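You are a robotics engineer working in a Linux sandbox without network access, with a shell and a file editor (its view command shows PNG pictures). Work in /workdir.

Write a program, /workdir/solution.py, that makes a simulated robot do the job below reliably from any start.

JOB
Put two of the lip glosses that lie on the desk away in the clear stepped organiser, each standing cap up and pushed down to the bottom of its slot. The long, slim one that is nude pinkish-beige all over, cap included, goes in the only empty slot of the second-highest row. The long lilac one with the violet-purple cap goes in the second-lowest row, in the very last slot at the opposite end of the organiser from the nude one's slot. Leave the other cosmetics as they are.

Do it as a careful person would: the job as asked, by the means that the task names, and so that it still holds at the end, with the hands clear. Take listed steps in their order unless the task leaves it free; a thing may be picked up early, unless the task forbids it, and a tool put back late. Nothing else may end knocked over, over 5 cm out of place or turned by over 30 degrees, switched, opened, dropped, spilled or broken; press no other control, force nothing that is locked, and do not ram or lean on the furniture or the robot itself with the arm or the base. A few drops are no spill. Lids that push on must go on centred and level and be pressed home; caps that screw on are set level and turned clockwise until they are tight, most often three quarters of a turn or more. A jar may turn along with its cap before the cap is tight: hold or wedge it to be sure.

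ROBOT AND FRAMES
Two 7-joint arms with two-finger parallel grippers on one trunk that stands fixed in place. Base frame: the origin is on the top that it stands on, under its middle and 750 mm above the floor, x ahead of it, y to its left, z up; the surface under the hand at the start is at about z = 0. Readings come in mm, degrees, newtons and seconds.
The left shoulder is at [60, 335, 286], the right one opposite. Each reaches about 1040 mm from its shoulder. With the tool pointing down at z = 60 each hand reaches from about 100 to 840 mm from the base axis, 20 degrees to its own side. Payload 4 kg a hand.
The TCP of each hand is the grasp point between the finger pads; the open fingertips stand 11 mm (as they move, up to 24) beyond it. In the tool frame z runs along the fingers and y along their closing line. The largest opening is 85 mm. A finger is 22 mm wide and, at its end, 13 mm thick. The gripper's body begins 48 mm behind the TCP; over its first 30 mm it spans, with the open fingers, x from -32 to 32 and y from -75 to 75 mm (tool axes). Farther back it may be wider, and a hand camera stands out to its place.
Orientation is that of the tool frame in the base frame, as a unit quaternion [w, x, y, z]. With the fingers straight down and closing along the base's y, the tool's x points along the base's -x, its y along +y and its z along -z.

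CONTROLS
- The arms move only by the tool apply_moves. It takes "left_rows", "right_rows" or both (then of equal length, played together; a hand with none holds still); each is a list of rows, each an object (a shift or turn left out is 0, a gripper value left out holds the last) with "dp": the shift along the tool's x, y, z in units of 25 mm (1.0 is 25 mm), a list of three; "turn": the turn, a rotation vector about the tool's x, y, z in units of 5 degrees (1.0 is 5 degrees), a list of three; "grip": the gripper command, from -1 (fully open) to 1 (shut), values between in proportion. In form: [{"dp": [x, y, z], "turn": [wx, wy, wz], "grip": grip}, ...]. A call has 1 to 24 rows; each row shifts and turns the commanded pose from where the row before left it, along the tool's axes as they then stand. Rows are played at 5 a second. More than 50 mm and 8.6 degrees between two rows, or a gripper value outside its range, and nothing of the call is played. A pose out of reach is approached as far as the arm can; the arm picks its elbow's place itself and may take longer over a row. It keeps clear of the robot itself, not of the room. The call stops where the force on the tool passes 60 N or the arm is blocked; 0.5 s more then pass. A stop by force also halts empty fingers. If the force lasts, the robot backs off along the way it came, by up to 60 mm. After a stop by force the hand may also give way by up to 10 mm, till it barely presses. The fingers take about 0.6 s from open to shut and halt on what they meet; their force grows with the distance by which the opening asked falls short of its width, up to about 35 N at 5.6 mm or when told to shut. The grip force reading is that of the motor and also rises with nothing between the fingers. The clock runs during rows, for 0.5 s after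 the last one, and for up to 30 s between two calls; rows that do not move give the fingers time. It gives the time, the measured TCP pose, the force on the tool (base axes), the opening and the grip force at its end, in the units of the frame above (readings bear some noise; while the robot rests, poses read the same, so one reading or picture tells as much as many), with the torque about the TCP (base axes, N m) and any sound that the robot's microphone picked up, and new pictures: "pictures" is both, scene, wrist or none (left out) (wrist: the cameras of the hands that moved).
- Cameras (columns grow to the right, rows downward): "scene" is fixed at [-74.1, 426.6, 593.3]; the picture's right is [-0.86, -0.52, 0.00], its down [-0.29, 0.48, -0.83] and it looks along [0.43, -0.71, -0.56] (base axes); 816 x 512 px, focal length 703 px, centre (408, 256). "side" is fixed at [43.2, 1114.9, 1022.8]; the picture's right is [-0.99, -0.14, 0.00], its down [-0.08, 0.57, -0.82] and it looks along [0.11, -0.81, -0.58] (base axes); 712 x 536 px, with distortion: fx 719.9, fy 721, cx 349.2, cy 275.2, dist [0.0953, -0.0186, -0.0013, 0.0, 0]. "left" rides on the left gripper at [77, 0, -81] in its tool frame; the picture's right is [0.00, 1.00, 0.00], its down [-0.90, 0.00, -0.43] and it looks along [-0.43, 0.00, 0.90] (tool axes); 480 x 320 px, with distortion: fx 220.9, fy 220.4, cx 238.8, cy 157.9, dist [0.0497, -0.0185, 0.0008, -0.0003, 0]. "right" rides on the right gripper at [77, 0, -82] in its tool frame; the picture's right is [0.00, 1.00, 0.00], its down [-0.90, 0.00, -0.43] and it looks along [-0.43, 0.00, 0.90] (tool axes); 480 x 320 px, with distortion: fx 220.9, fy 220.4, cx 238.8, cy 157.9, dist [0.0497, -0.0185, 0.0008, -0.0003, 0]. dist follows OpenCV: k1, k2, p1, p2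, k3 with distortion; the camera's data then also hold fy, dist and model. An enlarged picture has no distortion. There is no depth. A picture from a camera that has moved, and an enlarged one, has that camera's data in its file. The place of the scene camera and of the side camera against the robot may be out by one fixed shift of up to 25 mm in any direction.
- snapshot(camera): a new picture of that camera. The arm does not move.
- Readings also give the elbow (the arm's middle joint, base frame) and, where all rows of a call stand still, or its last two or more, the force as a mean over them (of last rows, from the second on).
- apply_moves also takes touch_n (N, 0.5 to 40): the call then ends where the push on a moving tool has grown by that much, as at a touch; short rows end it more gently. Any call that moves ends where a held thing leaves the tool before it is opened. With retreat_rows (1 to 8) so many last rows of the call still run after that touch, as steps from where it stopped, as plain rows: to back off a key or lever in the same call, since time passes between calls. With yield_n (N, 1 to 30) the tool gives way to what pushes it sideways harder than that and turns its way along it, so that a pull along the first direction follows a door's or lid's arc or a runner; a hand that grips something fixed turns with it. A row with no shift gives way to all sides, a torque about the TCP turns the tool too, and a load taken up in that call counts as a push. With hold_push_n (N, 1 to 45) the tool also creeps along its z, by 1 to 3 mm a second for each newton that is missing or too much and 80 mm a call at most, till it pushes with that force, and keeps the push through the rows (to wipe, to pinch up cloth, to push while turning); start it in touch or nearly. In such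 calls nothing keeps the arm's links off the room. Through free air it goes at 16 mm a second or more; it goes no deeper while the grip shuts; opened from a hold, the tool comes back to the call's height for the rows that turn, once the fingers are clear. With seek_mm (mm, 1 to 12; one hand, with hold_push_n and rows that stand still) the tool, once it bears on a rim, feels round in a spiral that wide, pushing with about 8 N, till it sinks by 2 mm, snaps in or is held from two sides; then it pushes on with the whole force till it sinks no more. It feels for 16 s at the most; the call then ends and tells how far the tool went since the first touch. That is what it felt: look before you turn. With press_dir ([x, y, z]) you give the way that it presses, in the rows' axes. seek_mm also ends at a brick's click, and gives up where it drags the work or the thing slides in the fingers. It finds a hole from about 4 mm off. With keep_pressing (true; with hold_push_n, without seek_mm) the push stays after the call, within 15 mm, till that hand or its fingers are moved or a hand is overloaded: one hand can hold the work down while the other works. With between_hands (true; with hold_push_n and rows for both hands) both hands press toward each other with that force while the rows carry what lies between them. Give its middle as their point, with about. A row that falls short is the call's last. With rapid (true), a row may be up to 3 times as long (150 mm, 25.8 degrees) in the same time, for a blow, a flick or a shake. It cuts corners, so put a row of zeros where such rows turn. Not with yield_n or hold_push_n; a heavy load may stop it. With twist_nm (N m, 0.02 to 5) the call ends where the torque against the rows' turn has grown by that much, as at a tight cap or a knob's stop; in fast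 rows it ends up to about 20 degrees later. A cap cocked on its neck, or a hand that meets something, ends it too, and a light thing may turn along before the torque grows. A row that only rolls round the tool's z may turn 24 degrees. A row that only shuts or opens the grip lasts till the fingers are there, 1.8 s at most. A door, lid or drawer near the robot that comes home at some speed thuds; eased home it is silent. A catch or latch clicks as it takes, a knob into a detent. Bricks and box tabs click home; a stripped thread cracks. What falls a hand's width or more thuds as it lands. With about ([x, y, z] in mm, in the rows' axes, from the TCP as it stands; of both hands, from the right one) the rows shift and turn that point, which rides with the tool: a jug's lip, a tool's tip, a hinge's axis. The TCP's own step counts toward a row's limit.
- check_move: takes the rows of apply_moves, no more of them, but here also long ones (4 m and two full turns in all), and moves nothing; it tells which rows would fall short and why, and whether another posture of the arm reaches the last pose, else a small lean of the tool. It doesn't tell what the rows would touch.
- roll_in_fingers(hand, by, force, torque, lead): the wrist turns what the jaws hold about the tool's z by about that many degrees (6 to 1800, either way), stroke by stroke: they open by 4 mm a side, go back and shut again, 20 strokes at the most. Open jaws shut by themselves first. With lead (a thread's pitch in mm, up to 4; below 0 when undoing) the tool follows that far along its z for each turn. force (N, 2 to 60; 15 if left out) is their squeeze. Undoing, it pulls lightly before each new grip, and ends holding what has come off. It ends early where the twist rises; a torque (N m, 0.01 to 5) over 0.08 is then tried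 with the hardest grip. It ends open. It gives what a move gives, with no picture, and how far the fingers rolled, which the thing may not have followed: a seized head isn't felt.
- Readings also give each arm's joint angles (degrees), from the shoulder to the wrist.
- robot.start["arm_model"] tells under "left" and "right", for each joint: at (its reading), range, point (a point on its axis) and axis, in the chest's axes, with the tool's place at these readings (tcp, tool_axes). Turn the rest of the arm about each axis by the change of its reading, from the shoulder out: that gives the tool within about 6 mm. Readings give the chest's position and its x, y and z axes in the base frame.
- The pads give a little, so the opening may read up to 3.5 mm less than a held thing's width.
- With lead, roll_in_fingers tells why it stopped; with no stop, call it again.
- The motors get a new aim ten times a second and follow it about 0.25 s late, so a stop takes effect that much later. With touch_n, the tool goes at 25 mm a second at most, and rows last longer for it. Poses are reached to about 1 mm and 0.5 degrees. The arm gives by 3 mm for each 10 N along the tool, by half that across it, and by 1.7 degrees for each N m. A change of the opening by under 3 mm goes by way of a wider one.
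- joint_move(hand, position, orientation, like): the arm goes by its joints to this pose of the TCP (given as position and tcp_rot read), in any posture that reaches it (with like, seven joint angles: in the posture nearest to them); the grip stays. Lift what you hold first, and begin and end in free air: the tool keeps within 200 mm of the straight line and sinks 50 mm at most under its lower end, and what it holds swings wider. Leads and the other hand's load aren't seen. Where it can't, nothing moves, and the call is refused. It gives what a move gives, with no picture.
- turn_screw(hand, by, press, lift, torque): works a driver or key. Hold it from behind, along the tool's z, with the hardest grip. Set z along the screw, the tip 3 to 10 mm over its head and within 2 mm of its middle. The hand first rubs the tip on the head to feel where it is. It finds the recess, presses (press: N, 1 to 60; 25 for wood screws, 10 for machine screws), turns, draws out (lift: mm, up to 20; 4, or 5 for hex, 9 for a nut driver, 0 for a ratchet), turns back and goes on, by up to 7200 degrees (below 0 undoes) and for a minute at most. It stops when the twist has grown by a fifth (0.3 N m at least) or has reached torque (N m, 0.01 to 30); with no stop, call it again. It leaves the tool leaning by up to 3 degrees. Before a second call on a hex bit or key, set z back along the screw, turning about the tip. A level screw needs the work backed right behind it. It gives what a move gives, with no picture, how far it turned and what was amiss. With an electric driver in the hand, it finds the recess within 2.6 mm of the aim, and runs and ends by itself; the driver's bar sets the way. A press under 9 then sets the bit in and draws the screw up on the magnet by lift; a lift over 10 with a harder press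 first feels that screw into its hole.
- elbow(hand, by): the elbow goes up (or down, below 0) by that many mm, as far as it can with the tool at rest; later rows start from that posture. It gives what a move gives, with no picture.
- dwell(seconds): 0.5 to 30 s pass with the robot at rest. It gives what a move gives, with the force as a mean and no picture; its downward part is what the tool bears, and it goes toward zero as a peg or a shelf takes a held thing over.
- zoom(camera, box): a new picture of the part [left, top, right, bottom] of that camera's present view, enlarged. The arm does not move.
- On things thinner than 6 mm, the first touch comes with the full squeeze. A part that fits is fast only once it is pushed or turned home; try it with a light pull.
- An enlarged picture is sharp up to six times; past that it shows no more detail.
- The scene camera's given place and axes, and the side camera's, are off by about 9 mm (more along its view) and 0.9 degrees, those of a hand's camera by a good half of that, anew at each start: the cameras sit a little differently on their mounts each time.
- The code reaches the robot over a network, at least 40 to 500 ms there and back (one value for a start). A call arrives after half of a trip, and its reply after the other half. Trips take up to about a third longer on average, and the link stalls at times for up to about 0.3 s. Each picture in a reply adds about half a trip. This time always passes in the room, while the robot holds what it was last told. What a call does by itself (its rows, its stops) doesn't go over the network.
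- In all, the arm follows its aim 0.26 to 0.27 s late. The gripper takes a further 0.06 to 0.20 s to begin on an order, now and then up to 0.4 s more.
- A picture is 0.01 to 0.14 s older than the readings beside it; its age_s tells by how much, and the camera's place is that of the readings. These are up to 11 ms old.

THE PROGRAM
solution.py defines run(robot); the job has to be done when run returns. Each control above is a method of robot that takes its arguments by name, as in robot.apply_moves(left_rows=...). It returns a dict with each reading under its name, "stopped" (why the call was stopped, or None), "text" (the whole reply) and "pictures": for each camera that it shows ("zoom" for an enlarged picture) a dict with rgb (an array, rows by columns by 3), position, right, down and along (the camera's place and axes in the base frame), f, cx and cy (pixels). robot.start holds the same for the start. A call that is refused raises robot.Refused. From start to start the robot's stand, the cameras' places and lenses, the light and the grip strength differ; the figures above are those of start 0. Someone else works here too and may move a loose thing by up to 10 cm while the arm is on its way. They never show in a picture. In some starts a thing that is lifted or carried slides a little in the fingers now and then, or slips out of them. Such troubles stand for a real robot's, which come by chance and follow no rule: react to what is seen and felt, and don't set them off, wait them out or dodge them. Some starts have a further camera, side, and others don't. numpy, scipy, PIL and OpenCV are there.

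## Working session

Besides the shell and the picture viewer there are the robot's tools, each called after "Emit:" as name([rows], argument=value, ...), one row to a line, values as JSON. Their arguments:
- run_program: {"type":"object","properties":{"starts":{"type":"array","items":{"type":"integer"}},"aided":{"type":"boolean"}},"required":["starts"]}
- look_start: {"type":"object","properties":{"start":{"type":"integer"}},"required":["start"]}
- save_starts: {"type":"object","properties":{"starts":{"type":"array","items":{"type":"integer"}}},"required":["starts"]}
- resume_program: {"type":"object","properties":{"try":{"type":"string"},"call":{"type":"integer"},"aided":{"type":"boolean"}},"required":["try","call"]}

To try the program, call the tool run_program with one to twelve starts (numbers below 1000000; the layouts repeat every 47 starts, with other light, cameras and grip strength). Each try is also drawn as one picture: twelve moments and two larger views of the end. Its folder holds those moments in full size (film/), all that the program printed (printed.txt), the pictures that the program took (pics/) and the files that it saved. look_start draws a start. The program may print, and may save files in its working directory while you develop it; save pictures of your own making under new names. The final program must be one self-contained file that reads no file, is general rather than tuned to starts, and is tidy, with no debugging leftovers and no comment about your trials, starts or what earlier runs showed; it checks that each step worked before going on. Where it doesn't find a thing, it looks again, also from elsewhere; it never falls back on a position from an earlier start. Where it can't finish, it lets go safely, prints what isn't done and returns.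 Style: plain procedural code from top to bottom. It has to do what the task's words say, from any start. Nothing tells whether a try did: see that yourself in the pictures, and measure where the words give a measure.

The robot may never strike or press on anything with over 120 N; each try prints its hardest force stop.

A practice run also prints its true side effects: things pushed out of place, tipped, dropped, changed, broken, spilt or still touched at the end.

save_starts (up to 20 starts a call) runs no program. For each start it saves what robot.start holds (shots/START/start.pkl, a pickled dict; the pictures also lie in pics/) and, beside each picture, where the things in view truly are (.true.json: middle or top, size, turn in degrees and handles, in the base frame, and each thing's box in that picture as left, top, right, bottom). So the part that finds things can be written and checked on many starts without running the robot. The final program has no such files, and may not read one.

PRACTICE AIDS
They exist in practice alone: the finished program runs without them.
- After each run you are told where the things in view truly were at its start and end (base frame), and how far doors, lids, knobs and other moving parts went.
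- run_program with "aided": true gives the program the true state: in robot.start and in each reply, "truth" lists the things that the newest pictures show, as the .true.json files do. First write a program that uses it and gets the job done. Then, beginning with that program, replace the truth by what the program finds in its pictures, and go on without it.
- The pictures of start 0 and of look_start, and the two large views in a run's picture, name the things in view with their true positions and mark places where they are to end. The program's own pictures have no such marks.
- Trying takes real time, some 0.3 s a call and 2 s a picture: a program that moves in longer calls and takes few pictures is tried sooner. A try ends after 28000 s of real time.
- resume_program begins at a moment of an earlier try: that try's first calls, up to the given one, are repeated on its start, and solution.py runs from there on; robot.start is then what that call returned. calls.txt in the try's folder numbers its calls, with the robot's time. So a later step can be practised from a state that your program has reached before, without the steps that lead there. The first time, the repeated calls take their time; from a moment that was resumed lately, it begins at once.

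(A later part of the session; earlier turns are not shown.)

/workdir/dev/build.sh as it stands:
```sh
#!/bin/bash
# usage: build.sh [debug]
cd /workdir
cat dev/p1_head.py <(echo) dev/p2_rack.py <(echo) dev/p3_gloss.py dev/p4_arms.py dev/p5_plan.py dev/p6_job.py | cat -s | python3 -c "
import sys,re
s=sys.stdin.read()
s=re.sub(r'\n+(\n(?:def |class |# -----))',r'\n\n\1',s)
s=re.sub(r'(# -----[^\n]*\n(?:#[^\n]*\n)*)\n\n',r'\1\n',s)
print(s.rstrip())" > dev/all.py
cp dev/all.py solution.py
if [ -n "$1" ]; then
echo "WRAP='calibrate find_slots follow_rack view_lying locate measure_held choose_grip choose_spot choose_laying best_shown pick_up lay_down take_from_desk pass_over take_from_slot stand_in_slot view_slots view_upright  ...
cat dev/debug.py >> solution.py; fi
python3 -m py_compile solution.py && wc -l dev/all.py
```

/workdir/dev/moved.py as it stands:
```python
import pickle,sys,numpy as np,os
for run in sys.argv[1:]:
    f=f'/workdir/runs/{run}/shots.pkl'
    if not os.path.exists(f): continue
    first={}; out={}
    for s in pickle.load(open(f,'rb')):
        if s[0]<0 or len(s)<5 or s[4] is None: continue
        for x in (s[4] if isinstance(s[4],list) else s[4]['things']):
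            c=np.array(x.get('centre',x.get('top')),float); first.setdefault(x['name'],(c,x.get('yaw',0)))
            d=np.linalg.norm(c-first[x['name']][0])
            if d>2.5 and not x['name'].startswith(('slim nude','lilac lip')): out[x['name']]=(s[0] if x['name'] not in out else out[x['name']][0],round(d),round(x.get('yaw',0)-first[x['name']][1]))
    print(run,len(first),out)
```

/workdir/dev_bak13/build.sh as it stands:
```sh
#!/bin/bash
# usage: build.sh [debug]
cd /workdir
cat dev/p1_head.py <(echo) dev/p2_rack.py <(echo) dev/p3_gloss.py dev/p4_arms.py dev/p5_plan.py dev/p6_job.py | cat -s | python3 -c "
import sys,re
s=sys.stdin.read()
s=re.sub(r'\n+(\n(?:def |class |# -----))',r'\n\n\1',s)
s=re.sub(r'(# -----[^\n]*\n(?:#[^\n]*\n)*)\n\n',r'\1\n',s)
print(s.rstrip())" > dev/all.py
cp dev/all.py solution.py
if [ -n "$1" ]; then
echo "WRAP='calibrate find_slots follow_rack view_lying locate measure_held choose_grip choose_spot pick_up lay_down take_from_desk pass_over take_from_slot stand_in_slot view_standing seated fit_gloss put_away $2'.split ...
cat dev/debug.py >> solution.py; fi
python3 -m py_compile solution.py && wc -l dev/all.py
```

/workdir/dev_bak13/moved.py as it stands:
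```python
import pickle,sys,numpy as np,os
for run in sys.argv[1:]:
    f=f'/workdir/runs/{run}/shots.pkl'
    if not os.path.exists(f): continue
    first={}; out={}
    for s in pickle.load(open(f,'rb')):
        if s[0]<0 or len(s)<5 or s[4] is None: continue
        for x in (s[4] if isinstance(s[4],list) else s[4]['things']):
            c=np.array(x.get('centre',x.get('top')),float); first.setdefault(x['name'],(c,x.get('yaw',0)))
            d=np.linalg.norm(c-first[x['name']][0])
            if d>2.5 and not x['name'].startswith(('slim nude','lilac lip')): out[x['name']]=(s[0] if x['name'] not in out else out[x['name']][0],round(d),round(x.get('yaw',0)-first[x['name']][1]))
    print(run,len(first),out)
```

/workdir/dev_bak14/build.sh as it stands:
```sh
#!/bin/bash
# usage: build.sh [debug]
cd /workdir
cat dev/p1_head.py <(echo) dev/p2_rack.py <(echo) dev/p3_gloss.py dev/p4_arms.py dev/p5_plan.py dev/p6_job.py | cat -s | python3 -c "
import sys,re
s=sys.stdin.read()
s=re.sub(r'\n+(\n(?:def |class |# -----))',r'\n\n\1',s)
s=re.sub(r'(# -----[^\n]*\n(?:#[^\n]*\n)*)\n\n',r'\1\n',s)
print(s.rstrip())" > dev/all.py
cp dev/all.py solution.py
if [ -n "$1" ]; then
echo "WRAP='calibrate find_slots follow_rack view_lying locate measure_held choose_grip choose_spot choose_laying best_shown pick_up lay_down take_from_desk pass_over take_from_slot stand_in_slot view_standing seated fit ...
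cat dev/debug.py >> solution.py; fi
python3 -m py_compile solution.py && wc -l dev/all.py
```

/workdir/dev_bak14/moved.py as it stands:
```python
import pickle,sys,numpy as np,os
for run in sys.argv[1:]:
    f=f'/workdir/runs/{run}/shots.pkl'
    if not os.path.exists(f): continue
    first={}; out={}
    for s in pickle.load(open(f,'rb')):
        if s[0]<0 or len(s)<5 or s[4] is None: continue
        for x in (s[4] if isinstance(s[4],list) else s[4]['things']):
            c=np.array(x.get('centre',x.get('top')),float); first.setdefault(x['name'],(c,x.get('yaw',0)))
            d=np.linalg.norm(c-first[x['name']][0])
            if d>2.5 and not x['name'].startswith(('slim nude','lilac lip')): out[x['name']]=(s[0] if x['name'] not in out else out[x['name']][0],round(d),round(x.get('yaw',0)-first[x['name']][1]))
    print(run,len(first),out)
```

Emit:
run_program(starts=[33,38,28], aided=true)

```text
start 33: the program ran to its end; ended at 629 s after 318 calls; force stops 0; side effects: none; picture: runs/016_start33/film.png
truly, at the start (base frame, mm): slim nude lip gloss middle [364.0, 126.0, 7.0], turned -83.0 degrees; third row sixth slot top [402.0, -29.0, 16.0], turned -89.0 degrees; lilac lip gloss middle [266.0, 95.0, 8.0], turned -6.0 degrees; second row first slot top [375.0, 100.0, 8.0], turned -89.0 degrees; brick-red lip gloss wand middle [428.0, -30.0, 95.0], turned -90.0 degrees; dove-topped lip gloss wand middle [428.0, -4.0, 93.0], turned -90.0 degrees; pink rosette lip gloss wand middle [427.0, 26.0, 102.0], turned -90.0 degrees; pink pearl lip gloss wand middle [402.0, -5.0, 77.0], turned -90.0 degrees; brick-red lip gloss middle [428.0, -30.0, 71.0], turned -90.0 degrees; black-capped terracotta lip gloss wand middle [402.0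, 19.0, 78.0], turned -90.0 degrees; dark teal lip gloss wand middle [427.0, 53.0, 103.0], turned -90.0 degrees; dove-topped lip gloss middle [428.0, -3.0, 65.0], turned -90.0 degrees; black-capped rosewood lip gloss wand middle [401.0, 45.0, 78.0], turned -90.0 degrees; pale pink basket left handle middle [569.0, -190.0, 79.0], turned to -0.0 degrees (shut 0.0, open 104.0); pink rosette lip gloss middle [429.0, 26.0, 75.0], turned -90.0 degrees; plum lip gloss wand middle [427.0, 78.0, 103.0], turned -90.0 degrees
truly, at the end (base frame, mm): slim nude lip gloss middle [402.0, -30.0, 58.0], turned 90.0 degrees; third row sixth slot top [402.0, -29.0, 16.0], turned -89.0 degrees; lilac lip gloss middle [375.0, 100.0, 44.0], turned 66.0 degrees; second row first slot top [375.0, 100.0, 8.0], turned -89.0 degrees; sweet tub lid middle [451.0, -430.0, 109.0], turned -128.0 degrees; green-capped pen cap middle [552.0, 442.0, 123.0], turned -59.0 degrees; grey-capped pen cap middle [557.0, 426.0, 119.0], turned -59.0 degrees; lilac highlighter pen cap middle [570.0, 415.0, 123.0], turned -58.0 degrees; mint pen cap middle [566.0, 471.0, 130.0], turned -59.0 degrees; grey-blue click pen button middle [598.0, 476.0, 168.0], slid to -0.0 (shut 0.0, open 5.0); red sweet tub middle [451.0, -430.0, 56.0], turned -128.0 degrees; cream jar lid middle [298.0, -423.0, 50.0], turned -115.0 degrees; short black pen cap middle [582.0, 475.0, 123.0], turned -58.0 degrees; powder compact lid middle [400.0, -366.0, 25.0], turned to 0.1 degrees (shut 0.0, open 100.0); gold pen cap middle [618.0, 446.0, 148.0], turned -59.0 degrees; black gel pen cap middle [615.0, 430.0, 138.0], turned -59.0 degrees
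truly, parts that move: pale pink basket left handle turns from 0 (shut) to 104 (open) degrees: -0 at the start, -0 to -0 on the way, -0 at the end; grey-blue click pen button slides from 0 (shut) to 5 (open) mm: -0 at the start, -0 to -0 on the way, -0 at the end; powder compact lid turns from 0 (shut) to 100 (open) degrees: 0.1 at the start, 0.1 to 0.1 on the way, 0.1 at the end; teal trinket box lid turns from 0 (shut) to 115 (open) degrees: -0 at the start, -0 to -0 on the way, -0 at the end
The nude gloss stands in its slot.
The lilac gloss stands in its slot.

start 38: the program ran to its end; ended at 871 s after 448 calls; force stops 0; side effects: none; picture: runs/016_start38/film.png
truly, at the start (base frame, mm): slim nude lip gloss middle [364.0, 76.0, 7.0], turned -83.0 degrees; third row sixth slot top [402.0, -79.0, 16.0], turned -89.0 degrees; lilac lip gloss middle [266.0, 45.0, 8.0], turned -6.0 degrees; second row first slot top [375.0, 50.0, 8.0], turned -89.0 degrees; beige square lip gloss wand middle [427.0, 50.0, 103.0], turned -90.0 degrees; plum lip gloss wand middle [427.0, 28.0, 103.0], turned -90.0 degrees; square dusty pink lip gloss wand middle [401.0, 49.0, 79.0], turned -90.0 degrees; dark teal lip gloss wand middle [427.0, 3.0, 103.0], turned -90.0 degrees; brick-red lip gloss wand middle [428.0, -80.0, 95.0], turned -90.0 degrees; square mauve-pink lip gloss wand middle [401.0, 23.0, 78.0], turned -90.0 degrees; beige square lip gloss middle [427.0, 50.0, 74.0], turned -90.0 degrees; pink rosette lip gloss wand middle [427.0, -24.0, 102.0], turned -90.0 degrees; plum lip gloss middle [427.0, 28.0, 75.0], turned -90.0 degrees; black-capped rosewood lip gloss wand middle [401.0, -5.0, 78.0], turned -90.0 degrees; dove-topped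 lip gloss wand middle [428.0, -54.0, 93.0], turned -90.0 degrees; square dusty pink lip gloss middle [401.0, 49.0, 54.0], turned -90.0 degrees
truly, at the end (base frame, mm): slim nude lip gloss middle [402.0, -79.0, 58.0], turned 91.0 degrees; third row sixth slot top [402.0, -79.0, 16.0], turned -89.0 degrees; lilac lip gloss middle [375.0, 51.0, 44.0], turned -87.0 degrees; second row first slot top [375.0, 50.0, 8.0], turned -89.0 degrees; sweet tub lid middle [451.0, -480.0, 109.0], turned -128.0 degrees; green-capped pen cap middle [552.0, 392.0, 123.0], turned -59.0 degrees; mint pen cap middle [566.0, 421.0, 130.0], turned -59.0 degrees; grey-capped pen cap middle [557.0, 376.0, 119.0], turned -59.0 degrees; grey-blue click pen button middle [598.0, 426.0, 168.0], slid to -0.0 (shut 0.0, open 5.0); lilac highlighter pen cap middle [570.0, 365.0, 123.0], turned -58.0 degrees; short black pen cap middle [581.0, 425.0, 123.0], turned -58.0 degrees; white and lime pen button middle [614.0, 413.0, 166.0], slid to -0.0 (shut 0.0, open 5.0); black sunglasses middle [548.0, -331.0, 94.0], turned -98.0 degrees; gold pen cap middle [618.0, 396.0, 148.0], turned -59.0 degrees; red sweet tub middle [451.0, -480.0, 56.0], turned -128.0 degrees; cream jar lid middle [298.0, -473.0, 50.0], turned -115.0 degrees
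truly, parts that move: grey-blue click pen button slides from 0 (shut) to 5 (open) mm: -0 at the start, -0 to -0 on the way, -0 at the end; white and lime pen button slides from 0 (shut) to 5 (open) mm: -0 at the start, -0 to -0 on the way, -0 at the end; powder compact lid turns from 0 (shut) to 100 (open) degrees: 0.1 at the start, 0.1 to 0.1 on the way, 0.1 at the end; teal trinket box lid turns from 0 (shut) to 115 (open) degrees: -0 at the start, -0 to -0 on the way, -0 at the end; grey-blue basket left handle turns from 0 (shut) to 104 (open) degrees: -0 at the start, -0 to -0 on the way, -0 at the end
Setback with the nude gloss: it slipped out of the fingers
Setback with the nude gloss: it slipped out of the fingers
Setback with the nude gloss: it slipped out of the fingers
The nude gloss stands in its slot.
Setback with the lilac gloss: it slipped out of the fingers
Setback with the lilac gloss: it has shifted too far in the fingers
The lilac gloss stands in its slot.

start 28: the program ran to its end; ended at 679 s after 305 calls; force stops 0; side effects: none; picture: runs/016_start28/film.png
truly, at the start (base frame, mm): slim nude lip gloss middle [364.0, 126.0, 7.0], turned -83.0 degrees; third row sixth slot top [402.0, -29.0, 16.0], turned -89.0 degrees; lilac lip gloss middle [266.0, 95.0, 8.0], turned -6.0 degrees; second row first slot top [375.0, 100.0, 8.0], turned -89.0 degrees; lilac highlighter pen cap middle [570.0, 415.0, 123.0], turned -58.0 degrees; grey-capped pen cap middle [557.0, 426.0, 119.0], turned -59.0 degrees; green-capped pen cap middle [552.0, 442.0, 123.0], turned -59.0 degrees; black gel pen cap middle [615.0, 430.0, 138.0], turned -59.0 degrees; gold pen cap middle [618.0, 446.0, 148.0], turned -59.0 degrees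; grey-blue click pen button middle [598.0, 476.0, 168.0], slid to -0.0 (shut 0.0, open 5.0); mint pen cap middle [566.0, 471.0, 130.0], turned -59.0 degrees; brick-red lip gloss wand middle [428.0, -30.0, 95.0], turned -90.0 degrees; pink spotted pen middle [601.0, 418.0, 92.0], turned -59.0 degrees; short black pen cap middle [582.0, 475.0, 123.0], turned -58.0 degrees; white ballpoint pen middle [586.0, 414.0, 74.0], turned -58.0 degrees; pink rosette lip gloss wand middle [427.0, 26.0, 102.0], turned -90.0 degrees
truly, at the end (base frame, mm): slim nude lip gloss middle [403.0, -29.0, 58.0], turned 92.0 degrees; third row sixth slot top [402.0, -29.0, 16.0], turned -89.0 degrees; lilac lip gloss middle [375.0, 100.0, 44.0], turned -164.0 degrees; second row first slot top [375.0, 100.0, 8.0], turned -89.0 degrees; sweet tub lid middle [451.0, -430.0, 109.0], turned -128.0 degrees; green-capped pen cap middle [552.0, 442.0, 123.0], turned -59.0 degrees; grey-capped pen cap middle [557.0, 426.0, 119.0], turned -59.0 degrees; lilac highlighter pen cap middle [570.0, 415.0, 123.0], turned -58.0 degrees; mint pen cap middle [566.0, 471.0, 130.0], turned -59.0 degrees; grey-blue click pen button middle [598.0, 476.0, 168.0], slid to -0.0 (shut 0.0, open 5.0); red sweet tub middle [451.0, -430.0, 56.0], turned -128.0 degrees; cream jar lid middle [298.0, -423.0, 50.0], turned -115.0 degrees; short black pen cap middle [582.0, 475.0, 123.0], turned -58.0 degrees; gold pen cap middle [618.0, 446.0, 148.0], turned -59.0 degrees; powder compact lid middle [400.0, -366.0, 25.0], turned to 0.1 degrees (shut 0.0, open 100.0); black gel pen cap middle [615.0, 430.0, 138.0], turned -59.0 degrees
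truly, parts that move: grey-blue click pen button slides from 0 (shut) to 5 (open) mm: -0 at the start, -0 to -0 on the way, -0 at the end; powder compact lid turns from 0 (shut) to 100 (open) degrees: 0.1 at the start, 0.1 to 0.1 on the way, 0.1 at the end; teal trinket box lid turns from 0 (shut) to 115 (open) degrees: -0 at the start, -0 to -0 on the way, -0 at the end
The nude gloss stands in its slot.
The lilac gloss stands in its slot.
```

```bash
cd /workdir; python3 dev/events.py 016_start33 016_start38 016_start28; python3 dev/moved.py 016_start33 016_start38 016_start28; grep -h "view_upright\|take_upright\|choose_laying" runs/016_start*/log.txt | cut -c1-150
```

```text
== 016_start33
  134 l sl slid 7.2s after grip: dist 23->23 tilt 90.0->63.0 hand [376 344 108] w13.3
  135 l sl slid 9.5s after grip: dist 23->23 tilt 63.0->45.0 hand [378 347 122] w13.3
  281 l li slid 7.1s after grip: dist 18->18 tilt 89.0->62.0 hand [371 348 103] w16.4
  282 l li slid 9.5s after grip: dist 18->17 tilt 62.0->44.0 hand [380 351 112] w16.4
== 016_start38
  58 l sl LOST 4.8s after grip at [375 280 26], hand now [376 290 98], thing [362 288 7] y-124.0 t90.0
   ! 58 it slipped out of the fingers
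  87 l sl LOST 5.4s after grip at [372 282 26], hand now [380 284 121], thing [380 311 7] y-180.0 t90.0
   ! 87 it slipped out of the fingers
  165 l sl slid 1.6s after grip: dist 88->93 tilt 0.0->0.0 hand [328 176 165] w13.2
  185 l sl slid 7.1s after grip: dist 22->23 tilt 90.0->60.0 hand [378 297 109] w13.2
  186 l sl LOST 9.2s after grip at [378 275 26], hand now [380 300 121], thing [350 327 7] y-153.0 t90.0
   ! 186 it slipped out of the fingers
  268 l li LOST 5.6s after grip at [266 34 26], hand now [357 278 62], thing [363 251 8] y-78.0 t89.0
   ! 268 it slipped out of the fingers
  368 l li slid 7.0s after grip: dist 18->29 tilt 89.0->165.0 hand [370 300 102] w15.8
   ! 376 it has shifted too far in the fingers
== 016_start28
  125 l sl slid 7.4s after grip: dist 23->24 tilt 90.0->61.0 hand [378 337 112] w13.1
  126 l sl slid 9.6s after grip: dist 24->23 tilt 61.0->45.0 hand [379 340 122] w13.1
  247 l li slid 10.0s after grip: dist 65->65 tilt 50.0->65.0 hand [392 368 105] w17.8
  266 l li slid 7.4s after grip: dist 18->18 tilt 89.0->62.0 hand [370 340 103] w16.3
  267 l li slid 9.8s after grip: dist 18->18 tilt 62.0->45.0 hand [380 344 112] w16.3
016_start33 63 {}
016_start38 68 {}
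016_start28 54 {}
 46  106.8     > choose_laying = ([317.4 320.   26.4], arr) [0.1s]
 98  220.8     > view_upright = ((shot, shot), [329.  220.4   0.8], [-0.005 -0.001  1.   ]) [0.3s]
105  235.8    > take_upright = None [0.1s]
105  235.8     > choose_laying = ([397.  387.5  51.2], arr) [0.3s]
181  405.3     > choose_laying = ([348.8 320.   26. ], arr) [0.2s]
236  526.9     > view_upright = ((shot, shot), [440.6 212.7   0.1], [-0.004  0.     1.   ]) [0.2s]
245  550.8    > take_upright = None [0.1s]
245  550.8     > choose_laying = ([392.5 366.8  50.5], arr) [0.2s]
 41   81.6     > choose_laying = ([317.2 324.   26.5], arr) [0.2s]
105  204.8     > view_upright = ((shot, shot), [332.  224.8   1.3], [-0.006 -0.001  1.   ]) [0.3s]
113  219.5    > take_upright = None [0.1s]
113  219.5     > choose_laying = ([397.  393.5  51.2], arr) [0.3s]
190  377.7     > choose_laying = ([363.3 324.   26. ], arr) [0.3s]
252  499.1     > view_upright = ((shot, shot), [440.1 216.6   0.7], [0.004 0.001 1.   ]) [0.2s]
260  514.4    > take_upright = None [0.0s]
260  514.4     > choose_laying = ([392.5 374.8  50.5], arr) [0.2s]
 39   76.3     > choose_laying = ([317.5 278.   26.2], arr) [0.2s]
159  305.0     > view_upright = ((shot, shot), [328.5 176.6   1. ], [0.001 0.    1.   ]) [0.2s]
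165  316.6    > take_upright = None [0.0s]
165  316.6     > choose_laying = ([397.  347.5  51.2], arr) [0.2s]
267  521.9     > choose_laying = ([357.1 278.   26.4], arr) [0.2s]
340  658.3     > view_upright = ((shot, shot), [439.5 165.4   0.7], [ 0.005 -0.002  1.   ]) [0.3s]
348  673.6    > take_upright = None [0.1s]
348  673.6     > choose_laying = ([392.5 326.8  50.5], arr) [0.3s]
378  737.0    > choose_laying = ([395.8 307.3  65. ], arr) [0.2s]
```

```bash
cd /workdir; dev/build.sh debug; tail -3 solution.py
```

```text
1240 dev/all.py
    try: _run(_Robot(robot))
    except Exception: _say(_tb.format_exc()); print(_tb.format_exc()[-600:])
    _pk.dump(_SHOTS, open('shots.pkl', 'wb'))
```

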